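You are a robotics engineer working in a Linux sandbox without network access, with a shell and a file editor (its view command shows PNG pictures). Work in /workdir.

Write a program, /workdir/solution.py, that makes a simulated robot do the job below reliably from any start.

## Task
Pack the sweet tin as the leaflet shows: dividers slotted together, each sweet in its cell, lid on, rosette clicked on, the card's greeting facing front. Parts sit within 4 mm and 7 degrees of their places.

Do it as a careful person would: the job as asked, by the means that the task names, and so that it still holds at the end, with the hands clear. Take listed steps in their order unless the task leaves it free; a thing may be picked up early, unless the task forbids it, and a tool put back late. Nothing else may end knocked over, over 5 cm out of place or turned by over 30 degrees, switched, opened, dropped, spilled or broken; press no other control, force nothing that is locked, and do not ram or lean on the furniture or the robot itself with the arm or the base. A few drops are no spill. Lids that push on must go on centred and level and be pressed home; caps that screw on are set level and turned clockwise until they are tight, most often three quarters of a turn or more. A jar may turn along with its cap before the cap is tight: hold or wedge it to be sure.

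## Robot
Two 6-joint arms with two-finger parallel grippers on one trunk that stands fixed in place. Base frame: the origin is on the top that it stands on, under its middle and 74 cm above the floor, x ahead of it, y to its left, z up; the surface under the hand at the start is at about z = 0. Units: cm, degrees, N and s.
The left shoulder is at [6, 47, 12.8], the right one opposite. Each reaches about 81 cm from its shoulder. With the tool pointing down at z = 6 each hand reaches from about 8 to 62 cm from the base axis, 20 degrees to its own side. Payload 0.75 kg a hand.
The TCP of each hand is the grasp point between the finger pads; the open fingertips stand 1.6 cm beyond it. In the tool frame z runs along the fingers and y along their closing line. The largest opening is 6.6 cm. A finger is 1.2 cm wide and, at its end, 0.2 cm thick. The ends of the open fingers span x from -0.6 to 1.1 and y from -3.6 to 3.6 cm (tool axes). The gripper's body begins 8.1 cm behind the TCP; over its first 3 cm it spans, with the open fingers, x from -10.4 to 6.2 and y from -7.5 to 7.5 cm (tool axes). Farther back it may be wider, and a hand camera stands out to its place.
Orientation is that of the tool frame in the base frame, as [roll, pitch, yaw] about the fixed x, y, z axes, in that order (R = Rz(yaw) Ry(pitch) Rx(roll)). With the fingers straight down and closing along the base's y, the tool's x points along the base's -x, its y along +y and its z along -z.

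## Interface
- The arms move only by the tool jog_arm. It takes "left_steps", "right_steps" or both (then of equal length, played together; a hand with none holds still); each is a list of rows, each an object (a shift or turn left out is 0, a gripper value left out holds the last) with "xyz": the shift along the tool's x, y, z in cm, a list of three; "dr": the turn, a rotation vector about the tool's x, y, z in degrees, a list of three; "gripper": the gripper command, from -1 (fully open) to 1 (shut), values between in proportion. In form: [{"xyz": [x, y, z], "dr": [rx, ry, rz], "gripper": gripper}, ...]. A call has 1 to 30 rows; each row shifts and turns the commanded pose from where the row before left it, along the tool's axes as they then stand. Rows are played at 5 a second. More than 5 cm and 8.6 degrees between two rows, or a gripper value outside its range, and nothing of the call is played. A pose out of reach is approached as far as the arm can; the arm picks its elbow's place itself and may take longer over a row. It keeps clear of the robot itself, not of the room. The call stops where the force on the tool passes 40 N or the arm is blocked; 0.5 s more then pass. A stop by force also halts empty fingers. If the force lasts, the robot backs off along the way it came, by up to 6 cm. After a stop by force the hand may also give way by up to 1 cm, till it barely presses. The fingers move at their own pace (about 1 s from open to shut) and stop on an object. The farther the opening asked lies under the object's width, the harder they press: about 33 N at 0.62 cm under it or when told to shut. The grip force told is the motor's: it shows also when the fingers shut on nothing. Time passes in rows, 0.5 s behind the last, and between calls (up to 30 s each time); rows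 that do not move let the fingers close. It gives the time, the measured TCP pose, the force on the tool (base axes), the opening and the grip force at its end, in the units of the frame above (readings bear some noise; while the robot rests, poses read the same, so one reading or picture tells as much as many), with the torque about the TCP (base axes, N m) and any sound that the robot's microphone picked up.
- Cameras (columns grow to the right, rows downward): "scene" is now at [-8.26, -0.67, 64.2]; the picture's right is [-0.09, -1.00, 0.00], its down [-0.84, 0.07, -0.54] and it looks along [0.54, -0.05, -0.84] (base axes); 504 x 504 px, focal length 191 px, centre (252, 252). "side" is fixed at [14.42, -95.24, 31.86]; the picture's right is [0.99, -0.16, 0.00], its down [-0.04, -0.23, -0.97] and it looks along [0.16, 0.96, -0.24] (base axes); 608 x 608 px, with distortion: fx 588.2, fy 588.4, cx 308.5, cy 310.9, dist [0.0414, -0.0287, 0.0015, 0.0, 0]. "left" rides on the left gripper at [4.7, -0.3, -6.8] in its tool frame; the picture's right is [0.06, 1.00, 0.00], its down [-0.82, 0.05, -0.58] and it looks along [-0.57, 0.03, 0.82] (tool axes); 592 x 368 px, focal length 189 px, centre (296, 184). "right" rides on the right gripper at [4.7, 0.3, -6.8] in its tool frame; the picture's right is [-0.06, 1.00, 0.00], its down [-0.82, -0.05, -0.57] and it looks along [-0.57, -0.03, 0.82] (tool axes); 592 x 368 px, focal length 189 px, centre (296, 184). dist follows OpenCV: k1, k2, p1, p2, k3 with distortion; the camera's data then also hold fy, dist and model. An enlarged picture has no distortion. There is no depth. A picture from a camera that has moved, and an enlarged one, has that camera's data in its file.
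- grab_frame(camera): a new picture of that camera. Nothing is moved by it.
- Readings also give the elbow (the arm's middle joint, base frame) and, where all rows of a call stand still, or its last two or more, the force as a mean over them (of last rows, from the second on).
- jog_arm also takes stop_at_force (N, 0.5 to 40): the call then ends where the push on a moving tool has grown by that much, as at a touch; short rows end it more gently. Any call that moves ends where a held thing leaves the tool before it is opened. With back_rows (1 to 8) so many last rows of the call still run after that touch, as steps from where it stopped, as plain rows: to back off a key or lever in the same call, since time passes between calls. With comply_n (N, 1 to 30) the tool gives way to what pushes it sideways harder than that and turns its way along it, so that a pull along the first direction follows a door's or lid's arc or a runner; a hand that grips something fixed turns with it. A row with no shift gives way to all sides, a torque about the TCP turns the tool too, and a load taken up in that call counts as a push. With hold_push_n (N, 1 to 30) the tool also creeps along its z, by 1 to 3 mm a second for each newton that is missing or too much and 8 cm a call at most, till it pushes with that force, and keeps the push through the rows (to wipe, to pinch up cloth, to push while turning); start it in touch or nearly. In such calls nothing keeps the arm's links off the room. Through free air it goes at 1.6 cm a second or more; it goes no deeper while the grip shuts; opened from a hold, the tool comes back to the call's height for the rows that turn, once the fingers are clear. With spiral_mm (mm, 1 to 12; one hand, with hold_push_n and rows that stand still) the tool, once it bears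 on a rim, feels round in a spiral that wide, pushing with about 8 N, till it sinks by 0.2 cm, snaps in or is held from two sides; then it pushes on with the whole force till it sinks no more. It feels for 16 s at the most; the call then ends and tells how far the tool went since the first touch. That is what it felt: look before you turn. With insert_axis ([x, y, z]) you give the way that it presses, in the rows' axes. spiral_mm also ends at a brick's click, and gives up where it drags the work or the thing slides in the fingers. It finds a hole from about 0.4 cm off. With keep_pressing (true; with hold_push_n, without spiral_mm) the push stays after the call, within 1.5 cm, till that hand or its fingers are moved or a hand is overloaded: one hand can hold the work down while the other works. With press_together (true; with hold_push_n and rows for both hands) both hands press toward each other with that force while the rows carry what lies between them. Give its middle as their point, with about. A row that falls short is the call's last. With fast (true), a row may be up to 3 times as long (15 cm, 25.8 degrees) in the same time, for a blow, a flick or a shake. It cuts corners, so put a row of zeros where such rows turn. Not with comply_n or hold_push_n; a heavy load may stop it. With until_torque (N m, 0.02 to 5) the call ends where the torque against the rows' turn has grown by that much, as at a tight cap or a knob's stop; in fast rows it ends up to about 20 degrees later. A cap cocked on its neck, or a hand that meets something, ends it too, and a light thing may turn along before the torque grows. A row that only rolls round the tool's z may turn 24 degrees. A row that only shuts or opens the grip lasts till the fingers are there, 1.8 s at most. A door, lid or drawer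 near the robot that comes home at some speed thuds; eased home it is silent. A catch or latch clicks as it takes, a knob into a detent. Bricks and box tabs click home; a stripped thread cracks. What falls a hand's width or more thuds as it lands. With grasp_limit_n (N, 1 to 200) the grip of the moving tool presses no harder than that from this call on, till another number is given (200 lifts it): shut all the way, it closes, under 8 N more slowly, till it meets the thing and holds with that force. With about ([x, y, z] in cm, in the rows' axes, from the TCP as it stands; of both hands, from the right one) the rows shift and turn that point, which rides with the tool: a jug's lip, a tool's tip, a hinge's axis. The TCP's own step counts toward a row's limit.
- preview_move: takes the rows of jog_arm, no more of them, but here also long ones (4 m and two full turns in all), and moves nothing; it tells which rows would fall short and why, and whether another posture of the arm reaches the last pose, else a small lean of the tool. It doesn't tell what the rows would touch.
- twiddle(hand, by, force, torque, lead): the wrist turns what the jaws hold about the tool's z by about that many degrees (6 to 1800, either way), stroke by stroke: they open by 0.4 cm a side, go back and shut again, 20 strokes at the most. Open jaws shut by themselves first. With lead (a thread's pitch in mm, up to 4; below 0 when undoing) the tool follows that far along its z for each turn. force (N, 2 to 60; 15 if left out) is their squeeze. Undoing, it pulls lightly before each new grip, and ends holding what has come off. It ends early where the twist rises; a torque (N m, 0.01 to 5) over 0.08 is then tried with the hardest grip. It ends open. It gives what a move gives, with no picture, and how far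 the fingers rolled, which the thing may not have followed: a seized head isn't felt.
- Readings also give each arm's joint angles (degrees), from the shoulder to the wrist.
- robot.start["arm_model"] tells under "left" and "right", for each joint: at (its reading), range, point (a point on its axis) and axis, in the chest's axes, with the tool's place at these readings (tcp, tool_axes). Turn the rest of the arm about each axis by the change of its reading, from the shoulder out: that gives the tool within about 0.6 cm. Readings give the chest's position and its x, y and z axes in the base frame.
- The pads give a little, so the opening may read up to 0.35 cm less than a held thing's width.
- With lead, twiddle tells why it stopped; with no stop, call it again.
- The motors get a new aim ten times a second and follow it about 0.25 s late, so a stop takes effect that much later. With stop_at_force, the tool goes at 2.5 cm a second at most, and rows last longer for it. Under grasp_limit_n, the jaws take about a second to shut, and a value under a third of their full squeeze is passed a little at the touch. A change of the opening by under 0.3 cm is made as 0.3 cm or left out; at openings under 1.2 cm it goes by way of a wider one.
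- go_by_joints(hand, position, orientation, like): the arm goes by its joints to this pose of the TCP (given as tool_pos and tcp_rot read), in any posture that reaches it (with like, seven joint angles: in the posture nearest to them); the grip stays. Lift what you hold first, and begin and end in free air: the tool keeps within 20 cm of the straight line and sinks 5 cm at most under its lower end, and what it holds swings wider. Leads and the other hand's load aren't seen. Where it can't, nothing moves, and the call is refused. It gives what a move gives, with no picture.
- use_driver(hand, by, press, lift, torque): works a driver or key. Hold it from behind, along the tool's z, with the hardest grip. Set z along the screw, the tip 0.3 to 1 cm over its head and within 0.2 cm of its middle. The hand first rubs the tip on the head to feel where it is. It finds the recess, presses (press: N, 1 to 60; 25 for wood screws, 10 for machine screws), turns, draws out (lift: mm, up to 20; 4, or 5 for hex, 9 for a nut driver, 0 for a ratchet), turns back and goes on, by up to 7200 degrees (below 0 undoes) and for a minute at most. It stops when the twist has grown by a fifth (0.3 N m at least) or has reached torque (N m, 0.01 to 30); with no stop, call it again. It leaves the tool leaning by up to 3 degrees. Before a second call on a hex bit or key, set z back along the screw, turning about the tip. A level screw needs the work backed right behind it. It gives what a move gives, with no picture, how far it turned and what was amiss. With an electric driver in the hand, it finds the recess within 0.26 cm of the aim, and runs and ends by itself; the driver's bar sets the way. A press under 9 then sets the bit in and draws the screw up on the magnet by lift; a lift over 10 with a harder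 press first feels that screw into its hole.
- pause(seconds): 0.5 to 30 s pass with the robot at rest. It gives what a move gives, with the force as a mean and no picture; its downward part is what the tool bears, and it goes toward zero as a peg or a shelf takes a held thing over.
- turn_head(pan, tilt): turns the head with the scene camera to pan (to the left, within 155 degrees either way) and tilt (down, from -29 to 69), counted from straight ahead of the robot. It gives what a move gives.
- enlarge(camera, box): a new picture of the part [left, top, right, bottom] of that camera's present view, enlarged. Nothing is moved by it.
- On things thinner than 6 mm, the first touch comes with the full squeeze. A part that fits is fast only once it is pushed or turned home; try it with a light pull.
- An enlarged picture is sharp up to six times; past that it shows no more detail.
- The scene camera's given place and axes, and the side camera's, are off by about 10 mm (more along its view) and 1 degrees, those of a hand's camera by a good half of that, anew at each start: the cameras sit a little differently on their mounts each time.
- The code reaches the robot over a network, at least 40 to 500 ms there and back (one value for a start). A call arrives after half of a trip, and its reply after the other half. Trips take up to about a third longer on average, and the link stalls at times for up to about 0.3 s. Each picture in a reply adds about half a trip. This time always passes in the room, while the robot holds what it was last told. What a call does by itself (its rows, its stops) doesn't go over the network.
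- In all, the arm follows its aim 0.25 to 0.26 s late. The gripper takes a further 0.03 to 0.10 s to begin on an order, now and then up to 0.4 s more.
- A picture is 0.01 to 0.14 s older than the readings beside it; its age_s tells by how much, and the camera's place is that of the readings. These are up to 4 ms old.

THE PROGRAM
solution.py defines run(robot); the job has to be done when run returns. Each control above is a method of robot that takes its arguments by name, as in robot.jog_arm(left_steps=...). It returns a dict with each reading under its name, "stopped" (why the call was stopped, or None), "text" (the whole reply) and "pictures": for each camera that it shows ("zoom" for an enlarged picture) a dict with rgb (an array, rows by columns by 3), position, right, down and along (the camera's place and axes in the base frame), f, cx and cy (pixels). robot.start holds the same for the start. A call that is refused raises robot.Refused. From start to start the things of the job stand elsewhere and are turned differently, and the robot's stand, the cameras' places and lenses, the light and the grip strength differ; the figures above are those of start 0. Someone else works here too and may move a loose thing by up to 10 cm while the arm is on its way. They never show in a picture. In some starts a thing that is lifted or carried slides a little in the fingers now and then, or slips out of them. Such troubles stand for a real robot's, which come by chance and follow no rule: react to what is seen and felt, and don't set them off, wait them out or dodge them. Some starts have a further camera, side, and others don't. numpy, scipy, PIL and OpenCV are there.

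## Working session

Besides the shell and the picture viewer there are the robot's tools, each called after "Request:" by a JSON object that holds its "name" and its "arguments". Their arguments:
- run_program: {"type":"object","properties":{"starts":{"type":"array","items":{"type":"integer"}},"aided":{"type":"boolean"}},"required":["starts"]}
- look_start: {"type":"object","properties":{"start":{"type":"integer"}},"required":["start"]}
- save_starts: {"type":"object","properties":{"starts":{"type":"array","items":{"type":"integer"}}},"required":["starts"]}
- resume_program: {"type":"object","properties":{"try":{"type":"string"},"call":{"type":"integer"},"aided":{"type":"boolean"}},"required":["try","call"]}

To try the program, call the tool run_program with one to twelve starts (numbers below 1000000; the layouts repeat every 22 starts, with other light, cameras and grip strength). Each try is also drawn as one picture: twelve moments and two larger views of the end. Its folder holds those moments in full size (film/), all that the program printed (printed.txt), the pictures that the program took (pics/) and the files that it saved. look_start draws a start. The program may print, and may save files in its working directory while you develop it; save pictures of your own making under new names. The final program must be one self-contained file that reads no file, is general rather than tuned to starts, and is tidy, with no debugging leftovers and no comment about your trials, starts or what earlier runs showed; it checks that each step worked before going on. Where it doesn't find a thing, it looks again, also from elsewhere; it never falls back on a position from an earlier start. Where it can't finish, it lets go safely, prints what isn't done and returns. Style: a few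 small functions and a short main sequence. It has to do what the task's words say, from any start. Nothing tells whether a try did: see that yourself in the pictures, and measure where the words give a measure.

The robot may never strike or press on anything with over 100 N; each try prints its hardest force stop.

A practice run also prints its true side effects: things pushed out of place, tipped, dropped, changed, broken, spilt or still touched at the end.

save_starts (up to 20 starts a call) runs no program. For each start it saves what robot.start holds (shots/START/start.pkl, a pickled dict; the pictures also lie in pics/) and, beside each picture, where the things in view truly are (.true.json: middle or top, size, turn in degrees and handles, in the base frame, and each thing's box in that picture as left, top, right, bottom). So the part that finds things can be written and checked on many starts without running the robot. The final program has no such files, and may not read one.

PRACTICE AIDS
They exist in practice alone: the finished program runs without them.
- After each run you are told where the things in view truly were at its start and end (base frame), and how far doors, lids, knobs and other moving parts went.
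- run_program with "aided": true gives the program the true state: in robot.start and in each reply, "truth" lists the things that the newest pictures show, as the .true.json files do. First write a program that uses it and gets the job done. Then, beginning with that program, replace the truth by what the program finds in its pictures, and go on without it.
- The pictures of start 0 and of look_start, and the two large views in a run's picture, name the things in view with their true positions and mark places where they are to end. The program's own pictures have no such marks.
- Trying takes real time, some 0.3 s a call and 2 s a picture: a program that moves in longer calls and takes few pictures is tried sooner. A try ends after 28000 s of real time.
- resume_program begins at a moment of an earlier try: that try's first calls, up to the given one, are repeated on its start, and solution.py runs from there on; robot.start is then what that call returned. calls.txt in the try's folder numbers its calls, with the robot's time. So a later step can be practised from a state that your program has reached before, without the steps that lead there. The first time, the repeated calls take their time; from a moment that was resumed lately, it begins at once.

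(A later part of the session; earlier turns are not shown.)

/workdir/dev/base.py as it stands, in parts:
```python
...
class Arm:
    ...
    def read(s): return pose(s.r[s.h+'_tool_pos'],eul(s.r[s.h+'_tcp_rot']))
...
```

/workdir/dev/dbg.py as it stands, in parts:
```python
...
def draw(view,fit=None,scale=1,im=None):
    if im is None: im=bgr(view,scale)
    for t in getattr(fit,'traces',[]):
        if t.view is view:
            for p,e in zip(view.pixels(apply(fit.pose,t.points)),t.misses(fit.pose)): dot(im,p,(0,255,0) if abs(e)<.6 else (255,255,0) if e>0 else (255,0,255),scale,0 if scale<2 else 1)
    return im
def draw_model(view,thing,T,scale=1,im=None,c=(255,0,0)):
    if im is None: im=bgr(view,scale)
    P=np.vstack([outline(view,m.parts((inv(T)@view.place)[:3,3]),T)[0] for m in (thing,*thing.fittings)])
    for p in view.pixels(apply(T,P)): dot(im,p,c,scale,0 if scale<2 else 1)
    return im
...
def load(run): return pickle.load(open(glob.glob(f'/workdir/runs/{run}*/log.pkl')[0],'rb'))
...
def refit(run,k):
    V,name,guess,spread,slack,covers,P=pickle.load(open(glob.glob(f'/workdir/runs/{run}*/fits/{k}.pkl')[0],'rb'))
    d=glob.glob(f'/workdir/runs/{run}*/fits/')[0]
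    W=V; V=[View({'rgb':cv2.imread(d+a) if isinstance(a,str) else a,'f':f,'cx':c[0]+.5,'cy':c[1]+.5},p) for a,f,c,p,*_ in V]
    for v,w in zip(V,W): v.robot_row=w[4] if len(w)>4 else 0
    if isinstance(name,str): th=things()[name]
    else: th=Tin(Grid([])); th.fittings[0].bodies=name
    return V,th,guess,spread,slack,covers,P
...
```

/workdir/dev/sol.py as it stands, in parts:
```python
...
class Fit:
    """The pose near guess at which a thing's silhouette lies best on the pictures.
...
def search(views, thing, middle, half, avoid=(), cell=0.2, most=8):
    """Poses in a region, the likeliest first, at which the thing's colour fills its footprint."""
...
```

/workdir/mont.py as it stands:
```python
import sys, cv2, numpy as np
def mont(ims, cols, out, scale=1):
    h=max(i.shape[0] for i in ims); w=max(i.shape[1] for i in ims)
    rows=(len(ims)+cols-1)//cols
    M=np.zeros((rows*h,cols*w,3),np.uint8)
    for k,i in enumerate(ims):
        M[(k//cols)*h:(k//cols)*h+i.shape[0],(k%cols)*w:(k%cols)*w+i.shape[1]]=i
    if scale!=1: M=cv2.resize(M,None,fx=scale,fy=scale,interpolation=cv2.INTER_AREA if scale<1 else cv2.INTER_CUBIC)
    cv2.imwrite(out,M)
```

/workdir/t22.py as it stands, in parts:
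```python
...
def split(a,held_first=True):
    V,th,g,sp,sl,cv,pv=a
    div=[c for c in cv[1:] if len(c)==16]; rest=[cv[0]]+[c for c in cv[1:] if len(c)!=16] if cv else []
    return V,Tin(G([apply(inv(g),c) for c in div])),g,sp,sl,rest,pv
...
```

Request:
{"name": "run_program", "arguments": {"starts": [40,25,0,1]}}

```text
start 40: the program ran to its end; ended at 1542 s after 1037 calls; force stops 0; side effects: none; picture: runs/036_start40/film.png
truly, at the start (base frame, cm): sweet tin middle [42.4, 1.3, 2.3], turned -90.0 degrees; long divider middle [38.5, 39.8, 1.6], turned 0.0 degrees; long divider middle [38.5, 43.3, 1.6], turned 0.0 degrees; short divider middle [25.3, -23.0, 1.6], turned -90.0 degrees; short divider middle [28.7, -23.0, 1.6], turned -90.0 degrees; short divider middle [32.1, -23.0, 1.6], turned -90.0 degrees; carrot barfi middle [11.6, 32.8, 1.7], turned 26.0 degrees; pista peda middle [19.2, 40.1, 1.7], turned -85.0 degrees; coconut laddoo middle [49.0, 18.8, 2.1], turned -172.0 degrees; carrot barfi middle [28.0, 25.8, 2.1], turned -78.0 degrees; besan laddoo middle [19.3, 24.2, 1.7], turned -109.0 degrees; carrot barfi middle [28.0, 32.8, 2.1], turned 141.0 degrees; besan laddoo middle [35.3, 21.3, 2.1], turned 52.0 degrees; pista peda middle [42.0, 25.8, 2.1], turned -31.0 degrees; coconut laddoo middle [49.0, 25.8, 2.1], turned 94.0 degrees; besan laddoo middle [35.0, 32.8, 2.1], turned -172.0 degrees
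truly, at the end (base frame, cm): sweet tin middle [22.4, 0.4, 2.3], turned -90.0 degrees; long divider middle [19.7, 0.3, 1.8], turned -90.0 degrees; long divider middle [25.2, 0.3, 1.8], turned -90.0 degrees; short divider middle [22.4, 5.9, 1.8], turned 179.0 degrees; short divider middle [22.4, -5.2, 1.8], turned 180.0 degrees; short divider middle [22.5, 0.4, 1.8], turned 180.0 degrees; carrot barfi middle [22.4, 3.1, 2.3], turned 56.0 degrees; pista peda middle [16.9, -2.3, 2.3], turned -87.0 degrees; coconut laddoo middle [17.0, -7.9, 2.3], turned -19.0 degrees; carrot barfi middle [28.0, 8.5, 2.3], turned -170.0 degrees; besan laddoo middle [16.9, 3.1, 2.3], turned -93.0 degrees; carrot barfi middle [27.7, -8.0, 2.3], turned -57.0 degrees; besan laddoo middle [22.5, 8.7, 2.3], turned 40.0 degrees; pista peda middle [28.0, 3.2, 2.3], turned 0.0 degrees; coconut laddoo middle [17.0, 8.6, 2.3], turned 108.0 degrees; besan laddoo middle [22.3, -2.4, 2.3], turned 172.0 degrees
6 -0.09]
  #370 lid q0.78 w0.61 n194 d [-0.01 -0.01  0.    0.05 -0.02 -0.05]
stage 1 miss [-0.11  0.01  0.25  0.21 -0.15  0.1 ] held [  -0.5     0.02   -3.21   -0.92   -0.17 -134.91]
  #371 tin under the lid q0.99 w0.88 n172 d [-0.01  0.01  0.08 -0.14 -0.31 -0.01]
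  #372 lid q0.83 w0.60 n196 d [ 0.    0.    0.   -0.01  0.03  0.01]
stage 1 miss [-0.03  0.03 -0.06  0.16 -0.03  0.14] held [  -0.51    0.02   -3.21   -0.9    -0.14 -134.9 ]
down [ 0.01  0.04  0.21  0.23  0.11 -0.06] [0.0, -0.8, 0.2]
pressed [-0.33  0.22 -0.14  1.01  2.37 -0.07] [-4.0, -6.3, 26.1] ["right joints allow a turn about the tool's z of: [140.0, -200.0]"]
  #373 lid q0.94 w0.87 n194 d [-0.15  0.06  0.13 -0.41 -0.71 -0.04]
inspect lid 0.94 [0.87 0.87] [-0.15  0.06  0.13 -0.41 -0.71 -0.04]
plan lid left 1.7 [20.05  2.    3.73 -0.24  0.88 90.75] [ 19.99   1.84   3.6    0.     0.   -89.2 ] [ 0. -0. 90.]
  #374 lid q0.59 w0.56 n253 d [ 0.08 -0.13 -0.03 -0.   -0.   -1.49]
TROUBLE the lid is not where it was
  #375 tin q0.60 w0.58 n733 d [ 0.43 -0.08  0.94  1.68 -2.71 -0.04]
  #376 tin q0.05 w0.01 n564 d [ 0.45  0.06  0.12 -0.18  0.69 -0.28]
  #377 tin q0.25 w0.18 n709 d [ 0.62  0.91 -1.97  5.21 -3.14 -0.55]
TROUBLE the tin is not to be seen
  #378 tin q0.60 w0.58 n737 d [ 0.43 -0.08  0.94  1.68 -2.7  -0.02]
  #379 tin q0.27 w0.18 n709 d [ 0.65  0.83 -1.86  4.93 -3.1  -0.48]
  #380 tin q0.06 w0.01 n570 d [-0.12  0.09  0.04 -0.18  0.38 -0.16]
TROUBLE the tin is not to be seen
  #381 tin q0.59 w0.54 n743 d [ 0.42 -0.04  0.92  1.98 -2.37 -0.  ]
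  #382 tin q0.06 w0.01 n568 d [ 0.34 -0.31  0.62 -0.36  0.47 -0.1 ]
  #383 tin q0.26 w0.18 n706 d [ 0.62  0.89 -1.94  5.05 -2.95 -0.55]
TROUBLE the tin is not to be seen
  #384 tin q0.59 w0.55 n741 d [ 0.42 -0.05  0.92  1.92 -2.38  0.  ]
  #385 tin q0.07 w0.03 n487 d [ 1.3  -0.05  0.22 -0.38  0.71 -0.33]
TROUBLE the tin is not to be seen
  #386 tin q0.59 w0.54 n747 d [ 0.4  -0.03  0.93  2.07 -2.12  0.04]
  #387 tin q0.06 w0.00 n568 d [ 0.24  0.08  0.05 -0.09  0.3  -0.15]
TROUBLE the tin is not to be seen
Not done, as the tin is not to be seen: lid, rosette, card

start 25: the program ran to its end; ended at 1584 s after 1036 calls; force stops 0; side effects: none; picture: runs/036_start25/film.png
truly, at the start (base frame, cm): sweet tin middle [40.2, 1.3, 2.3], turned 3.0 degrees; long divider middle [47.8, 30.5, 1.6], turned -90.0 degrees; long divider middle [51.3, 30.5, 1.6], turned -90.0 degrees; short divider middle [25.3, -23.0, 1.6], turned -90.0 degrees; short divider middle [28.7, -23.0, 1.6], turned -90.0 degrees; short divider middle [32.1, -23.0, 1.6], turned -90.0 degrees; carrot barfi middle [33.7, 39.1, 2.1], turned 152.0 degrees; pista peda middle [18.9, 41.8, 1.7], turned -71.0 degrees; coconut laddoo middle [26.8, 20.0, 2.1], turned 98.0 degrees; carrot barfi middle [12.7, 32.5, 1.7], turned -79.0 degrees; besan laddoo middle [19.0, 35.2, 1.7], turned 119.0 degrees; carrot barfi middle [40.8, 41.0, 2.1], turned 51.0 degrees; besan laddoo middle [32.8, 25.6, 2.1], turned 0.0 degrees; pista peda middle [16.8, 25.3, 1.7], turned 147.0 degrees; coconut laddoo middle [33.8, 20.0, 2.1], turned 4.0 degrees; besan laddoo middle [40.8, 34.0, 2.1], turned 98.0 degrees
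truly, at the end (base frame, cm): sweet tin middle [22.9, 1.2, 2.3], turned 0.0 degrees; long divider middle [22.8, 3.9, 1.8], turned 0.0 degrees; long divider middle [22.9, -1.6, 1.8], turned 0.0 degrees; short divider middle [17.3, 1.1, 1.8], turned -89.0 degrees; short divider middle [28.4, 1.2, 1.8], turned -90.0 degrees; short divider middle [22.8, 1.2, 1.8], turned -89.0 degrees; carrot barfi middle [14.5, 6.6, 2.3], turned 125.0 degrees; pista peda middle [25.5, -4.1, 2.3], turned -10.0 degrees; coconut laddoo middle [14.7, -4.5, 2.3], turned -169.0 degrees; carrot barfi middle [20.1, 1.2, 2.3], turned -63.0 degrees; besan laddoo middle [20.1, -4.2, 2.3], turned 76.0 degrees; carrot barfi middle [31.0, 6.7, 2.3], turned -69.0 degrees; besan laddoo middle [25.6, 1.3, 2.3], turned 0.0 degrees; pista peda middle [31.1, 1.4, 2.3], turned -151.0 degrees; coconut laddoo middle [25.5, 6.6, 2.3], turned -10.0 degrees; besan laddoo middle [14.6, 1.1, 2.3], turned 83.0 degrees
  #385 card q1.10 w0.66 n254 d [-0.04  0.05 -0.35  0.   -0.   -0.29]
took card 0.06 [ 0.1   0.14 -0.42 -0.33 -0.37  0.14]
  #386 closed tin q0.84 w0.43 n184 d [ 0.11 -0.04  0.05 -0.3  -0.28 -0.06]
  #387 card q0.00 w0.00 n17 d [ 0.  0.  0. -0. -0.  0.]
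TROUBLE the card is not to be made out in the hand
  #388 closed tin q0.96 w0.89 n499 d [ 0.23  0.3   0.22 -0.05  0.56  0.42]
tin [22.1   2.58  0.    0.    0.    0.42] berth [22.   2.6  0.   0.   0.   0. ]
  #389 closed tin q0.84 w0.34 n179 d [ 0.31 -0.08  0.1  -0.08 -0.17 -0.19]
  #390 card q0.41 w0.23 n32 d [-0.12 -0.17  0.01 -0.03 -0.03 -1.74]
stage 0 miss [-0.72 -0.12  0.16 -0.06  0.27 -1.7 ] held [ -0.99   0.17  -5.76 -37.97  -0.63 174.22]
  #391 closed tin q0.76 w0.39 n189 d [-0.05 -0.01  0.05 -0.28 -0.19 -0.05]
  #392 card q0.00 w0.00 n16 d [ 0.01  0.07 -0.01 -0.07  0.01  0.03]
TROUBLE the card is not to be made out in the hand
  #393 closed tin q0.93 w0.88 n493 d [ 0.53  0.3  -0.01 -0.02 -0.02  0.43]
tin [22.1   2.58  0.    0.    0.    0.43] berth [22.   2.6  0.   0.   0.   0. ]
  #394 closed tin q0.79 w0.30 n184 d [ 0.2  -0.09  0.04 -0.56 -0.15 -0.25]
TROUBLE the tin is not where it was
  #395 closed tin q0.92 w0.88 n493 d [ 0.53  0.3  -0.    0.   -0.01  0.43]
tin [22.11  2.57  0.    0.    0.    0.43] berth [22.   2.6  0.   0.   0.   0. ]
  #396 closed tin q0.73 w0.29 n182 d [ 0.29 -0.08  0.09 -0.24 -0.15 -0.27]
TROUBLE the tin is not where it was
  #397 closed tin q0.94 w0.88 n493 d [ 0.53  0.3   0.   -0.    0.01  0.43]
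tin [22.1   2.58  0.    0.    0.    0.43] berth [22.   2.6  0.   0.   0.   0. ]
  #398 closed tin q0.63 w0.32 n173 d [ 0.28 -0.09  0.09 -0.22 -0.18 -0.21]
TROUBLE the tin is not where it was
  #399 closed tin q0.94 w0.88 n493 d [0.53 0.3  0.   0.01 0.01 0.43]
tin [22.1   2.58  0.    0.    0.    0.43] berth [22.   2.6  0.   0.   0.   0. ]
  #400 closed tin q0.68 w0.37 n181 d [ 0.24 -0.11  0.02 -0.5  -0.15 -0.26]
  #401 card q0.00 w0.00 n18 d [ 0.31  0.07 -0.01 -0.12  0.01 -0.06]
TROUBLE the card is not to be made out in the hand
Not done, as the card is not to be made out in the hand: card

start 0: the program ran to its end; ended at 1239 s after 937 calls; force stops 0; side effects: none; picture: runs/036_start0/film.png
truly, at the start (base frame, cm): sweet tin middle [37.6, -2.7, 2.3], turned -90.0 degrees; long divider middle [42.8, 25.5, 1.6], turned -90.0 degrees; long divider middle [46.3, 25.5, 1.6], turned -90.0 degrees; short divider middle [20.2, -27.6, 1.6], turned -90.0 degrees; short divider middle [23.6, -27.6, 1.6], turned -90.0 degrees; short divider middle [27.0, -27.6, 1.6], turned -90.0 degrees; carrot barfi middle [28.3, 31.4, 2.1], turned 180.0 degrees; pista peda middle [8.5, 23.3, 1.7], turned 55.0 degrees; coconut laddoo middle [21.8, 15.0, 2.1], turned 98.0 degrees; carrot barfi middle [15.1, 19.5, 1.7], turned -160.0 degrees; besan laddoo middle [11.7, 30.7, 1.7], turned 67.0 degrees; carrot barfi middle [35.8, 36.0, 2.1], turned 51.0 degrees; besan laddoo middle [29.1, 22.8, 2.1], turned 87.0 degrees; pista peda middle [21.4, 27.7, 2.1], turned 114.0 degrees; coconut laddoo middle [28.8, 15.0, 2.1], turned 4.0 degrees; besan laddoo middle [35.8, 29.0, 2.1], turned 98.0 degrees
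truly, at the end (base frame, cm): sweet tin middle [20.0, -2.0, 2.3], turned -90.0 degrees; long divider middle [22.7, -1.9, 1.8], turned -90.0 degrees; long divider middle [17.2, -1.9, 1.8], turned -90.0 degrees; short divider middle [19.9, 3.6, 1.8], turned -180.0 degrees; short divider middle [19.9, -7.4, 1.8], turned -180.0 degrees; short divider middle [20.0, -1.9, 1.8], turned -180.0 degrees; carrot barfi middle [25.4, 6.3, 2.3], turned 76.0 degrees; pista peda middle [25.6, 0.7, 2.3], turned 146.0 degrees; coconut laddoo middle [22.6, 2.3, 5.0], turned 106.0 degrees; carrot barfi middle [20.1, 0.8, 2.3], turned -115.0 degrees; besan laddoo middle [14.4, 0.8, 2.3], turned 115.0 degrees; carrot barfi middle [25.4, -10.0, 2.3], turned -159.0 degrees; besan laddoo middle [19.9, -4.6, 2.3], turned 86.0 degrees; pista peda middle [20.0, -10.2, 2.3], turned -65.0 degrees; coconut laddoo middle [25.4, -4.7, 2.3], turned 34.0 degrees; besan laddoo middle [19.8, 6.3, 2.3], turned 67.0 degrees
t laddoo q0.88 n60 [23.38  2.96  1.1   0.  ]
plan coconut laddoo left 3.8 [23.38  2.96  1.1   0.   -0.    0.  ] [ 14.23   6.96   0.7    0.     0.   -44.94] [ 0. 10.  0.]
  #465 coconut laddoo q0.57 w0.38 n303 d [-1.12 -0.13  2.05  0.    0.   -0.  ]
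TROUBLE the coconut laddoo is not where it was
  #466 tin q0.92 w0.85 n652 d [ 0.12  0.73  0.   -0.01  0.05 -2.93]
tin [ 19.74  -1.28   0.     0.     0.   -89.93] berth [ 20.   -1.2   0.    0.    0.  -90. ]
  #467 scene coconut laddoo q1.00 n59 [38.44 17.08  0.26 -0.  ]
  #475 scene coconut laddoo q0.82 n60 [23.36  2.96  1.1   0.  ]
plan coconut laddoo left 3.9 [23.36  2.96  1.1   0.   -0.    0.  ] [ 14.23   6.96   0.7    0.     0.   -44.93] [ 0. 20.  0.]
  #497 coconut laddoo q0.52 w0.22 n259 d [-1.11 -0.16  1.98  0.    0.   -0.  ]
TROUBLE the coconut laddoo is not where it was
  #498 tin q0.91 w0.84 n653 d [ 0.12  0.73 -0.    0.01 -0.03 -2.94]
tin [ 19.74  -1.28   0.     0.     0.   -89.94] berth [ 20.   -1.2   0.    0.    0.  -90. ]
  #499 scene coconut laddoo q1.00 n60 [38.47 17.1   0.23 -0.  ]
  #506 scene coconut laddoo q0.88 n60 [23.38  2.96  1.09  0.  ]
plan coconut laddoo left 4.03 [ 23.38   2.96   1.09   0.    -0.   -30.  ] [ 14.23   6.96   0.7    0.     0.   -44.94] [ 0. 20.  0.]
  #529 coconut laddoo q0.44 w0.41 n298 d [-0.85 -0.64  2.05 -0.   -0.    0.  ]
TROUBLE the coconut laddoo is not where it was
  #530 tin q0.91 w0.84 n653 d [ 0.12  0.73  0.    0.    0.   -2.94]
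tin [ 19.74  -1.28   0.     0.     0.   -89.94] berth [ 20.   -1.2   0.    0.    0.  -90. ]
  #531 scene coconut laddoo q1.00 n59 [38.47 17.1   0.22 -0.  ]
  #541 scene coconut laddoo q1.00 n59 [38.47 17.1   0.22 -0.  ]
  #549 scene coconut laddoo q0.87 n60 [23.37  2.96  1.1   0.  ]
plan coconut laddoo right 3.99 [ 23.37   2.96   1.1   -0.    -0.   150.  ] [ 14.23   6.96   0.7    0.     0.   135.06] [  0. -10.   0.]
  #571 coconut laddoo q0.49 w0.45 n144 d [ 0.29  0.45  2.69  0.    0.   -0.  ]
TROUBLE the coconut laddoo is not where it was
Not done, as the coconut laddoo is not where it was: coconut laddoo, coconut laddoo, lid, rosette, card

start 1: the program ran to its end; ended at 1673 s after 1023 calls; force stops 4, the hardest at 50 N; side effects: none; picture: runs/036_start1/film.png
truly, at the start (base frame, cm): sweet tin middle [36.3, -5.4, 2.3], turned -90.0 degrees; long divider middle [42.8, 25.5, 1.6], turned -90.0 degrees; long divider middle [46.3, 25.5, 1.6], turned -90.0 degrees; short divider middle [20.3, -28.0, 1.6], turned -90.0 degrees; short divider middle [23.7, -28.0, 1.6], turned -90.0 degrees; short divider middle [27.1, -28.0, 1.6], turned -90.0 degrees; carrot barfi middle [14.6, 28.6, 1.7], turned 41.0 degrees; pista peda middle [9.3, 18.5, 1.7], turned 176.0 degrees; coconut laddoo middle [21.8, 15.0, 2.1], turned 98.0 degrees; carrot barfi middle [22.9, 36.4, 2.1], turned -42.0 degrees; besan laddoo middle [22.4, 26.5, 2.1], turned 116.0 degrees; carrot barfi middle [35.8, 36.0, 2.1], turned 51.0 degrees; besan laddoo middle [28.8, 29.0, 2.1], turned 145.0 degrees; pista peda middle [6.3, 32.1, 1.7], turned -78.0 degrees; coconut laddoo middle [28.8, 15.0, 2.1], turned 4.0 degrees; besan laddoo middle [35.8, 29.0, 2.1], turned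 98.0 degrees
truly, at the end (base frame, cm): sweet tin middle [21.7, -1.3, 2.3], turned -86.0 degrees; long divider middle [24.4, -1.1, 1.8], turned -86.0 degrees; long divider middle [18.9, -1.5, 1.8], turned -86.0 degrees; short divider middle [21.3, 4.2, 1.8], turned -177.0 degrees; short divider middle [22.0, -6.8, 1.8], turned -177.0 degrees; short divider middle [21.6, -1.3, 1.8], turned -176.0 degrees; carrot barfi middle [21.6, 1.7, 2.3], turned 34.0 degrees; pista peda middle [22.2, -9.6, 2.3], turned 44.0 degrees; coconut laddoo middle [15.7, 6.6, 2.3], turned 131.0 degrees; carrot barfi middle [26.6, 7.2, 2.3], turned -143.0 degrees; besan laddoo middle [21.8, -3.9, 2.3], turned 123.0 degrees; carrot barfi middle [27.8, -9.0, 2.3], turned -123.0 degrees; besan laddoo middle [16.0, 1.3, 2.3], turned 165.0 degrees; pista peda middle [16.4, -4.5, 2.3], turned -16.0 degrees; coconut laddoo middle [16.4, -10.0, 2.3], turned 118.0 degrees; besan laddoo middle [21.0, 6.9, 2.3], turned 71.0 degrees
.99]
  #526 tin under the lid q0.96 w0.84 n186 d [-0.03  0.   -0.02  0.11 -0.26 -0.15]
  #527 lid q0.88 w0.64 n176 d [-0.01 -0.   -0.   -0.01 -0.05 -0.  ]
stage 1 miss [ 0.04 -0.05 -0.07  0.1  -0.1   0.14] held [  -0.34    0.01   -3.15   -0.56    0.35 -134.99]
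down [-0.   -0.04  0.26  0.02  0.14  0.23] [-0.4, -0.3, -1.8]
pressed [-0.36  0.19 -0.24  0.77  1.78  0.35] [-3.3, -9.4, 26.4] ["right joints allow a turn about the tool's z of: [150.0, -190.0]", 'stops so far: 4, the hardest at 50 N']
  #528 lid q0.97 w0.88 n208 d [-0.14  0.06  0.04 -0.27 -0.63 -0.02]
inspect lid 0.97 [0.94 0.88] [-0.14  0.06  0.04 -0.27 -0.63 -0.02]
plan lid left 1.7 [21.35 -0.69  3.64 -0.32  0.7  94.04] [ 21.3   -0.83   3.6    0.     0.   -85.94] [ 0. -0. 90.]
  #529 lid q0.46 w0.41 n266 d [ 0.1  -0.   -0.02 -0.   -0.   -0.27]
TROUBLE the lid is not where it was
  #530 tin q0.67 w0.57 n750 d [ 0.16  0.01  0.32  0.54 -0.29  1.  ]
  #531 tin q0.27 w0.20 n706 d [ 0.92  0.17 -0.38  1.6  -0.19  3.85]
  #532 tin q0.30 w0.22 n617 d [-0.   -1.02 -0.28 -6.65 -1.    3.53]
TROUBLE the tin is not to be seen
  #533 tin q0.67 w0.57 n749 d [ 0.16  0.02  0.32  0.59 -0.33  0.99]
  #534 tin q0.31 w0.22 n615 d [ 0.   -1.02 -0.28 -6.65 -1.03  3.51]
  #535 tin q0.26 w0.20 n706 d [ 1.   -0.07  0.01  0.79 -0.22  3.98]
TROUBLE the tin is not to be seen
  #536 tin q0.66 w0.55 n749 d [ 0.16  0.02  0.31  0.58 -0.32  0.99]
  #537 tin q0.26 w0.20 n708 d [ 0.9   0.21 -0.46  1.67 -0.1   3.83]
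  #538 tin q0.10 w0.00 n764 d [ 0.11 -0.18 -0.04  0.05 -0.34  1.01]
TROUBLE the tin is not to be seen
  #539 tin q0.66 w0.56 n750 d [ 0.16  0.01  0.31  0.59 -0.31  0.99]
  #540 tin q0.30 w0.22 n617 d [ 0.   -1.02 -0.29 -6.66 -1.04  3.51]
  #541 tin q0.27 w0.19 n677 d [ 1.16  0.43 -0.83  2.4  -0.61  3.71]
TROUBLE the tin is not to be seen
  #542 tin q0.67 w0.57 n750 d [ 0.16  0.01  0.32  0.54 -0.27  1.01]
  #543 tin q0.29 w0.22 n615 d [-0.01 -1.02 -0.29 -6.69 -0.96  3.57]
  #544 tin q0.27 w0.20 n704 d [ 0.99 -0.05 -0.02  0.86 -0.08  3.97]
TROUBLE the tin is not to be seen
Not done, as the tin is not to be seen: lid, rosette, card
```

```bash
cd /workdir; cat > scan.py <<'E'
import re,glob,numpy as np,sys
for f in sorted(glob.glob(f'runs/{sys.argv[1]}*/printed.txt')):
    L=open(f).read().split('\n'); out=[]; last=None; st=''
    for i,l in enumerate(L):
        if l.startswith('STATE'): st=l.split()[1]
        if l.startswith('stage'):
            m=re.search(r'#(\d+) (.*) q([\d.]+).* d \[(.*)\]',L[i-1])
            if m and 'tin' not in m[2]:
                d=np.array(m[4].split(),float)
                if abs(d[:3]).max()>.14 and 'divider' not in m[2] or abs(d[2])>.15: out.append(f' {st}  slide? {m[1]} {m[2]} q{m[3]} {l[:7]} {d}')
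        if l.startswith('TROUBLE') and l!=last: out.append(f' {st} {l[8:90]} | {L[i-1].strip()[:70]}')
        if l.startswith('TROUBLE'): last=l
        if l.startswith('inspect'):
            d=np.array(re.findall(r'\[([^\]]*)\]',l)[-1].split(),float)
            if np.hypot(*d[:2])>.24 or abs(d[2])>.25 or np.abs(d[3:]).max()>2: out.append(f' {st} {l}')
    print(f,sum(l.startswith('took') for l in L),st); print('\n'.join(out))
E
python scan.py 036
```

```text
runs/036_start0/printed.txt 18 s15
 s5 the carrot barfi is not where it was | #137 carrot barfi q0.00 w0.00 n233 d [ 0.  0.  0. -0. -0.  0.]
 s5 inspect carrot barfi 0.94 [0.95 0.9 ] [ 0.17 -0.07  0.33 -0.   -0.    0.  ]
 s14 the left arm fell short: stopped in row 6 (left hand): the held thing left the too | took coconut laddoo 3.68 [-0.02 -0.04 -0.04 -0.13 -0.26 -0.06]
 s14 the left arm fell short: stopped in row 12 (left hand): the held thing left the to | took coconut laddoo 3.68 [ 0.14 -0.05 -0.12  0.04 -0.18 -0.28]
 s15 the coconut laddoo is not where it was | #401 coconut laddoo q0.51 w0.47 n321 d [-0.87 -0.68  2.06  0.   -0.   
runs/036_start1/printed.txt 21 s17
 s3 something is in the way of the right hand | down [ 0.11  0.1   2.    0.28 -0.3   0.1 ] [1.9, 3.0, 6.1]
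 s6 the left arm fell short: stopped in row 7 (left hand): the held thing left the too | took carrot barfi 3.66 [ 0.02  0.02 -0.    0.08 -0.04 -0.07]
 s6 the left arm fell short: stopped in row 4 (left hand): the force on the tool passe | #206 carrot barfi q0.99 w0.96 n259 d [-0.01 -0.03 -0.    0.   -0.   -0
 s6 the left arm fell short: stopped in row 9 (left hand): the force on the tool passe | #245 carrot barfi q0.98 w0.96 n254 d [-0. -0. -0.  0. -0.  0.]
 s6 inspect carrot barfi 0.96 [0.96 0.94] [ 0.08 -0.22  0.26  0.   -0.   -0.  ]
 s7 the left arm fell short: stopped in row 10 (left hand): the force on the tool pass | #293 carrot barfi q0.94 w0.88 n131 d [ 0.04 -0.   -0.08 -0.    0.   -0
 s7 the left arm fell short: stopped in row 11 (left hand): the force on the tool pass | #331 carrot barfi q0.94 w0.90 n214 d [ 0.05  0.03 -0.04 -0.    0.    0
 s7 inspect carrot barfi 0.98 [0.96 0.95] [-0.11  0.28 -0.1  -0.   -0.   -0.  ]
 s9 the left arm fell short: stopped in row 6 (left hand): the held thing left the too | took besan laddoo 3.66 [-0.12  0.07 -0.11  0.01 -0.35  0.14]
 s16 inspect coconut laddoo 0.71 [0.84 0.56] [-0.27  0.19 -0.17  0.   -0.    0.  ]
 s17 the lid is not where it was | #529 lid q0.46 w0.41 n266 d [ 0.1  -0.   -0.02 -0.   -0.   -0.27]
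 s17 the tin is not to be seen | #532 tin q0.30 w0.22 n617 d [-0.   -1.02 -0.28 -6.65 -1.    3.53]
runs/036_start25/printed.txt 23 s19
 s1  slide? 46 long divider q0.80 stage 0 [-0.1   0.02 -0.17 -0.12  1.36  0.01]
 s1  slide? 48 long divider q0.86 stage 0 [-0.01  0.01 -0.16 -0.03  1.18  0.04]
 s13 inspect pista peda 0.97 [0.92 0.98] [ 0.01  0.27 -0.12 -0.    0.   -0.  ]
 s15 inspect coconut laddoo 0.72 [0.81 0.62] [-0.06 -0.1  -0.39  0.   -0.    0.  ]
 s16 the left arm fell short: stopped in row 6 (left hand): the held thing left the too | took coconut laddoo 3.83 [-0.1  -0.45 -0.51  0.29 -0.35  0.66]
 s16 the fingers did not close on the coconut laddoo | took coconut laddoo 4.09 [ 0.04 -0.44  0.07  0.07 -0.19 -0.42]
 s16  slide? 325 coconut laddoo q0.86 stage 0 [0.03 0.03 0.19 0.   0.   0.  ]
 s16 inspect coconut laddoo 0.86 [0.86 0.82] [ 0.06  0.21 -0.3   0.    0.    0.  ]
 s19 the card is not to be made out in the hand | #387 card q0.00 w0.00 n17 d [ 0.  0.  0. -0. -0.  0.]
 s19  slide? 390 card q0.41 stage 0 [-0.12 -0.17  0.01 -0.03 -0.03 -1.74]
 s19 the tin is not where it was | #394 closed tin q0.79 w0.30 n184 d [ 0.2  -0.09  0.04 -0.56 -0.15 -0.2
 s19 the card is not to be made out in the hand | #401 card q0.00 w0.00 n18 d [ 0.31  0.07 -0.01 -0.12  0.01 -0.06]
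runs/036_start40/printed.txt 22 s17
 s6 inspect carrot barfi 0.95 [0.94 0.92] [ 0.02  0.26  0.09  0.   -0.    0.  ]
 s10 the left arm fell short: stopped in row 6 (left hand): the held thing left the too | took besan laddoo 3.67 [ 0.03 -0.01 -0.04  0.06  0.11  0.28]
 s12 inspect pista peda 0.97 [0.96 0.94] [-0.03  0.28 -0.06 -0.    0.    0.  ]
 s14 inspect coconut laddoo 0.78 [0.8  0.75] [-0.16  0.3  -0.07 -0.    0.   -0.  ]
 s14 the right arm fell short: stopped in row 4 (right hand): the held thing left the t | took coconut laddoo 3.29 [-0.03  0.01  0.11 -0.02  0.06 -0.13]
 s14 inspect coconut laddoo 0.84 [0.88 0.81] [ 0.2   0.36 -0.05 -0.    0.   -0.  ]
 s15 inspect coconut laddoo 0.72 [0.77 0.65] [ 0.08 -0.02 -0.27  0.    0.   -0.  ]
 s17  slide? 362 lid q0.70 stage 0 [ 0.04  0.23 -0.14 -0.56 -0.92  0.12]
 s17  slide? 366 lid q0.85 stage 0 [-0.1  -0.28  0.08  0.57 -0.06  0.38]
 s17 the lid is not where it was | #374 lid q0.59 w0.56 n253 d [ 0.08 -0.13 -0.03 -0.   -0.   -1.49]
 s17 the tin is not to be seen | #377 tin q0.25 w0.18 n709 d [ 0.62  0.91 -1.97  5.21 -3.14 -0.55]
```

```bash
cd /workdir; awk '/STATE s6 /,/STATE s8 /' runs/036_start1/printed.txt | grep -E "plan|TROUBLE|took" | cut -c1-200; awk '/STATE s16 /,/STATE s17 /' runs/036_start25/printed.txt | grep -v "tin q" | head -22| cut -c1-150;  awk '/STATE s17 /,/TROUBLE/' runs/036_start25/printed.txt | cut -c1-150; python - <<'E'
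import sys; sys.path.insert(0,'/workdir/dev')
from dbg import *
log=load('036_start1')
for i,(n,k,r,_) in enumerate(log):
    if r.get('stopped') and 'force' in r['stopped']:
        print(i,r['left_tool_pos'],r['left_tcp_rot'],r['left_ft_force'],r['left_grip_width'],r['stopped'][:150],r['left_joint angles'])
E
```

```text
plan carrot barfi left 1.5 [ 35.1   36.88   0.3    0.     0.   -15.  ] [ 27.45  -8.62   2.2    0.     0.   139.3 ] [ 0. 20.  0.]
took carrot barfi 3.66 [ 0.02  0.02 -0.    0.08 -0.04 -0.07]
TROUBLE the left arm fell short: stopped in row 7 (left hand): the held thing left the tool; the commanded pose is now the measured one
plan carrot barfi left 1.51 [ 13.76  28.97   0.43   0.     0.   -60.  ] [ 27.34  -8.58   2.2    0.     0.   139.07] [ 0. 20.  0.]
TROUBLE the left arm fell short: stopped in row 4 (left hand): the force on the tool passed its limit at 42 N (the readings are from after the stop); the commanded pose is now the measured one
plan carrot barfi left 1.55 [ 13.74  28.93   0.5   -0.    -0.   -90.  ] [ 27.33  -8.58   2.2    0.     0.   139.07] [ 0. 20.  0.]
TROUBLE the left arm fell short: stopped in row 9 (left hand): the force on the tool passed its limit at 41 N (the readings are from after the stop); the commanded pose is now the measured one
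plan carrot barfi left 1.56 [ 35.27  37.34   0.28  -0.     0.   -45.  ] [ 27.34  -8.58   2.2    0.     0.   139.08] [ 0. 20.  0.]
took carrot barfi 3.66 [-0.05 -0.    0.06  0.09  0.11 -0.03]
plan carrot barfi left 0.76 [ 13.74  28.94   0.49  -0.    -0.   -60.  ] [ 21.12   2.01   2.2    0.     0.   -41.48] [ 0. -0.  0.]
TROUBLE the left arm fell short: stopped in row 10 (left hand): the force on the tool passed its limit at 42 N (the readings are from after the stop); the commanded pose is now the measured one
plan carrot barfi left 0.81 [ 13.74  28.94   0.49  -0.    -0.   -90.  ] [ 21.07   2.     2.2    0.     0.   -40.92] [ 0. -0.  0.]
TROUBLE the left arm fell short: stopped in row 11 (left hand): the force on the tool passed its limit at 50 N (the readings are from after the stop); the commanded pose is now the measured one
plan carrot barfi left 0.84 [ 13.74  28.94   0.48  -0.    -0.   -30.  ] [ 21.07   2.     2.2    0.     0.   -40.92] [ 0. -0.  0.]
took carrot barfi 3.66 [-0.1   0.11  0.03  0.14 -0.09  0.02]
STATE s16 call 725 time 1084.9
plan coconut laddoo left 1.58 [ 42.25  18.69   0.28   0.     0.   -60.  ] [ 30.44  -2.96   2.2    0.     0.   135.61] [ 0. 20.  0.]
  #251 coconut laddoo q0.95 w0.93 n203 d [-0.09 -0.   -0.14  0.   -0.    0.  ]
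  #252 coconut laddoo q0.94 w0.88 n216 d [ 0.   -0.02  0.11  0.    0.    0.  ]
  #253 coconut laddoo q0.94 w0.90 n174 d [ 0.04  0.02  0.09  0.   -0.    0.  ]
took coconut laddoo 3.83 [-0.1  -0.45 -0.51  0.29 -0.35  0.66]
TROUBLE the left arm fell short: stopped in row 6 (left hand): the held thing left the tool; the commanded pose is now the measured one
tin [22.13  2.47  0.    0.    0.    0.41] berth [22.   1.6  0.   0.   0.   0. ]
  #255 scene coconut laddoo q1.00 n52 [42.19 18.93  0.38 -0.  ]
plan coconut laddoo left 1.58 [ 42.19  18.93   0.38  -0.     0.   -15.  ] [ 30.42  -2.98   2.2    0.     0.   135.41] [ 0. 20.  0.]
  #287 coconut laddoo q0.93 w0.91 n222 d [ 0.04  0.14 -0.2   0.   -0.   -0.  ]
  #288 coconut laddoo q0.90 w0.84 n232 d [ 0.02  0.    0.15  0.    0.   -0.  ]
  #289 coconut laddoo q0.94 w0.90 n197 d [ 0.02  0.04  0.04  0.   -0.    0.  ]
took coconut laddoo 4.09 [ 0.04 -0.44  0.07  0.07 -0.19 -0.42]
TROUBLE the fingers did not close on the coconut laddoo
tin [22.13  2.47  0.    0.    0.    0.41] berth [22.   1.6  0.   0.   0.   0. ]
  #291 scene coconut laddoo q1.00 n52 [42.16 18.8   0.3   0.  ]
  #298 scene coconut laddoo q0.54 n48 [ 24.82 -36.3    0.36   0.  ]
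plan coconut laddoo left 1.66 [ 42.16  18.8    0.3   -0.     0.   -90.  ] [ 30.42  -2.98   2.2    0.     0.   135.41] [ 0. 20.  0.]
  #321 coconut laddoo q0.99 w0.97 n221 d [-0.1   0.05 -0.16  0.   -0.   -0.  ]
  #322 coconut laddoo q0.94 w0.90 n185 d [ 0.02 -0.02  0.08 -0.    0.    0.  ]
  #323 coconut laddoo q0.91 w0.82 n129 d [ 0.03  0.05 -0.04 -0.    0.    0.  ]
STATE s17 call 827 time 1242.7
  #332 scene lid q0.76 n589 [ 42.68 -24.67   0.2   90.19]
  #333 scene lid q0.99 n556 [ 42.7  -24.68   0.16 -89.81]
plan lid right 1.34 [ 42.7  -24.68   0.16  -0.     0.   -89.81] [22.2   2.45  3.6   0.    0.    0.48] [  0.  -0. -90.]
  #340 lid q0.99 w0.95 n232 d [ 0.1  -0.34  0.55  0.   -0.    0.01]
  #341 lid q1.00 w0.96 n250 d [ 0.03  0.01 -0.04  0.   -0.   -0.03]
  #342 lid q0.91 w0.79 n208 d [ 0.    0.03  0.03  0.   -0.   -0.13]
took lid 2.12 [ 0.02 -0.03  0.17  0.03 -0.15 -0.16]
  #343 tin under the lid q0.99 w0.79 n161 d [ 0.03 -0.17  0.02 -0.28 -0.14 -0.11]
  #344 lid q0.81 w0.76 n177 d [ 0.04  0.01 -0.02 -0.08 -0.1   0.04]
stage 0 miss [ 0.01  0.1   0.08 -0.    0.13  0.23] held [ -0.38  -0.04  -2.95  -0.23   0.12 -90.12]
  #345 tin under the lid q0.98 w0.69 n152 d [-0.01  0.09  0.02 -0.35 -0.24 -0.02]
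  #346 lid q0.78 w0.74 n179 d [-0.   -0.01  0.    0.02 -0.   -0.05]
stage 1 miss [-0.03 -0.08  0.05  0.11  0.   -0.12] held [ -0.39  -0.04  -2.95  -0.22   0.1  -90.17]
down [ 0.05  0.06  0.29  0.27 -0.05 -0.12] [-0.6, -3.2, -3.5]
pressed [ 0.15  0.19  0.03  1.68 -0.55 -0.16] [-4.6, -9.5, 27.7] ["right joints allow a turn about the tool's z of: [190.0, -150.0]"]
  #347 lid q0.99 w0.94 n206 d [ 0.05  0.16  0.09 -0.45 -0.02  0.11]
inspect lid 0.99 [0.95 0.94] [ 0.05  0.16  0.09 -0.45 -0.02  0.11]
STATE s18 call 862 time 1305.5
  #348 scene rosette q0.99 n77 [ 30.64 -37.57   0.05  -0.  ]
plan rosette right 0.57 [ 30.64 -37.57   0.05   0.     0.    15.  ] [22.22  2.37  7.3   0.    0.   75.34] [ 0. -0.  0.]
  #352 rosette q0.96 w0.94 n302 d [-0.45  0.39  0.67  0.   -0.   -0.  ]
  #353 rosette q0.97 w0.93 n277 d [ 0.02 -0.03 -0.01  0.   -0.   -0.  ]
  #354 rosette q0.93 w0.89 n226 d [ 0.02 -0.    0.08  0.   -0.    0.  ]
took rosette 3.09 [0.   0.04 0.09 0.2  0.25 0.11]
  #355 closed tin q0.94 w0.86 n194 d [ 0.04  0.11  0.1  -0.31 -0.15  0.06]
  #356 rosette q0.71 w0.61 n299 d [-0.04 -0.07 -0.08 -0.   -0.    0.  ]
stage 0 miss [-0.18 -0.05  0.18  0.23 -0.15  0.23] held [-0.44 -0.07 -2.    0.2  -0.25  0.11]
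  #357 closed tin q0.93 w0.84 n195 d [-0.01  0.01  0.1  -0.35 -0.2   0.04]
  #358 rosette q0.70 w0.66 n298 d [ 0.01  0.01 -0.   -0.   -0.   -0.  ]
stage 0 miss [ 0.03  0.06  0.09  0.08 -0.23  0.03] held [-0.43 -0.06 -2.    0.2  -0.25  0.11]
  #359 closed tin q1.00 w0.94 n192 d [ 0.    0.01  0.1  -0.39 -0.14 -0.08]
  #360 rosette q0.74 w0.71 n301 d [-0.01 -0.    0.02 -0.   -0.    0.  ]
stage 1 miss [ 0.05  0.06  0.03 -0.03 -0.26  0.01] held [-0.44 -0.07 -1.98  0.2  -0.25  0.11]
down [-0.02 -0.01  0.75  0.02 -0.01  0.01] [-1.6, -3.6, -2.6]
pressed [ 0.1  -0.1  -0.21 -0.28 -2.92 -0.11] [-0.7, -1.3, -0.6] ["right joints allow a turn about the tool's z of: [180.0, -170.0]", 'the right tool 
  #361 closed tin q0.93 w0.85 n199 d [-0.01  0.02  0.09 -0.43 -0.08  0.02]
  #362 rosette q0.80 w0.67 n276 d [ 0.01 -0.    0.11  0.   -0.    0.  ]
inspect rosette 0.8 [0.98 0.67] [ 0.01 -0.    0.11  0.   -0.    0.  ]
STATE s19 call 913 time 1380.0
  #363 scene card q1.08 n140 [ 25.21 -37.46   0.29  89.5 ]
  #364 scene card q1.06 n139 [ 25.22 -37.47   0.28 -90.49]
  #365 scene card q0.51 n141 [26.39 -7.74  0.41 20.73]
  #366 scene card q0.56 n141 [26.51 -7.77  0.34 21.2 ]
  #367 scene card q0.57 n77 [55.4  10.42  0.18 89.74]
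  #368 scene card q0.60 n77 [55.48 10.39  0.1  89.74]
  #371 scene card q0.56 n77 [54.16  6.38  0.49 90.33]
  #372 scene card q0.59 n77 [54.13  6.36  0.52 90.42]
  #377 scene card q0.54 n112 [55.15 18.56  0.43 89.98]
  #378 scene card q0.56 n111 [55.2  18.45  0.39 90.15]
  #381 scene card q0.53 n93 [55.09 15.74  0.49 90.38]
plan card right 3.19 [ 25.22 -37.47   0.28   0.    -0.   -90.49] [22.21  8.72  4.8   0.    0.    0.38] [  38.69   -7.62 -174.52]
  #383 card q1.22 w0.79 n230 d [-0.21 -0.43  0.55  0.   -0.    0.09]
  #384 card q1.13 w0.81 n261 d [ 0.02 -0.   -0.06  0.   -0.    0.2 ]
  #385 card q1.10 w0.66 n254 d [-0.04  0.05 -0.35  0.   -0.   -0.29]
took card 0.06 [ 0.1   0.14 -0.42 -0.33 -0.37  0.14]
  #386 closed tin q0.84 w0.43 n184 d [ 0.11 -0.04  0.05 -0.3  -0.28 -0.06]
  #387 card q0.00 w0.00 n17 d [ 0.  0.  0. -0. -0.  0.]
TROUBLE the card is not to be made out in the hand
492 [15.54, 27.53, 2.28] [175.3, -17.8, 120.5] [0.1, -0.5, 5.2] 4.96 stopped in row 4 (left hand): the force on the tool passed its limit at 42 N (the readings are from after the stop); the commanded pose is now the mea [66.3, 1.7, 0.0, 133.7, -2.9, 62.9, 7.8]
516 [15.15, 27.18, 2.81] [174.7, -19.3, 90.8] [-1.9, -0.6, 6.3] 5.03 stopped in row 9 (left hand): the force on the tool passed its limit at 41 N (the readings are from after the stop); the commanded pose is now the mea [74.4, 0.5, 0.0, 134.4, -11.3, 62.9, -9.0]
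571 [15.19, 27.66, 2.83] [177.1, 2.1, 119.0] [-2.2, 0.0, 5.1] 5.03 stopped in row 10 (left hand): the force on the tool passed its limit at 42 N (the readings are from after the stop); the commanded pose is now the me [67.5, -13.1, 0.0, 146.5, -4.4, 45.0, 9.5]
594 [14.96, 27.67, 2.81] [176.4, 0.1, 89.5] [-2.6, -0.2, 5.1] 5.0 stopped in row 11 (left hand): the force on the tool passed its limit at 50 N (the readings are from after the stop); the commanded pose is now the me [68.2, -13.1, 0.0, 146.5, -4.6, 45.3, -19.1]
```

```bash
cd /workdir; python -c "
import sys; sys.path.insert(0,'dev')
from dbg import *
ims=[]
for run,k in (('036_start25',394),('036_start25',387),('036_start25',385),('036_start0',401),('036_start0',465)):
    a=refit(run,k); f=Fit(*a)
    for v in a[0]:
        im=draw_model(v,a[1],f.pose,1); im=draw(v,f,1,im); ims.append(im)
mont(ims,3,'v/a.png')
"
```

```text
(no output)
```

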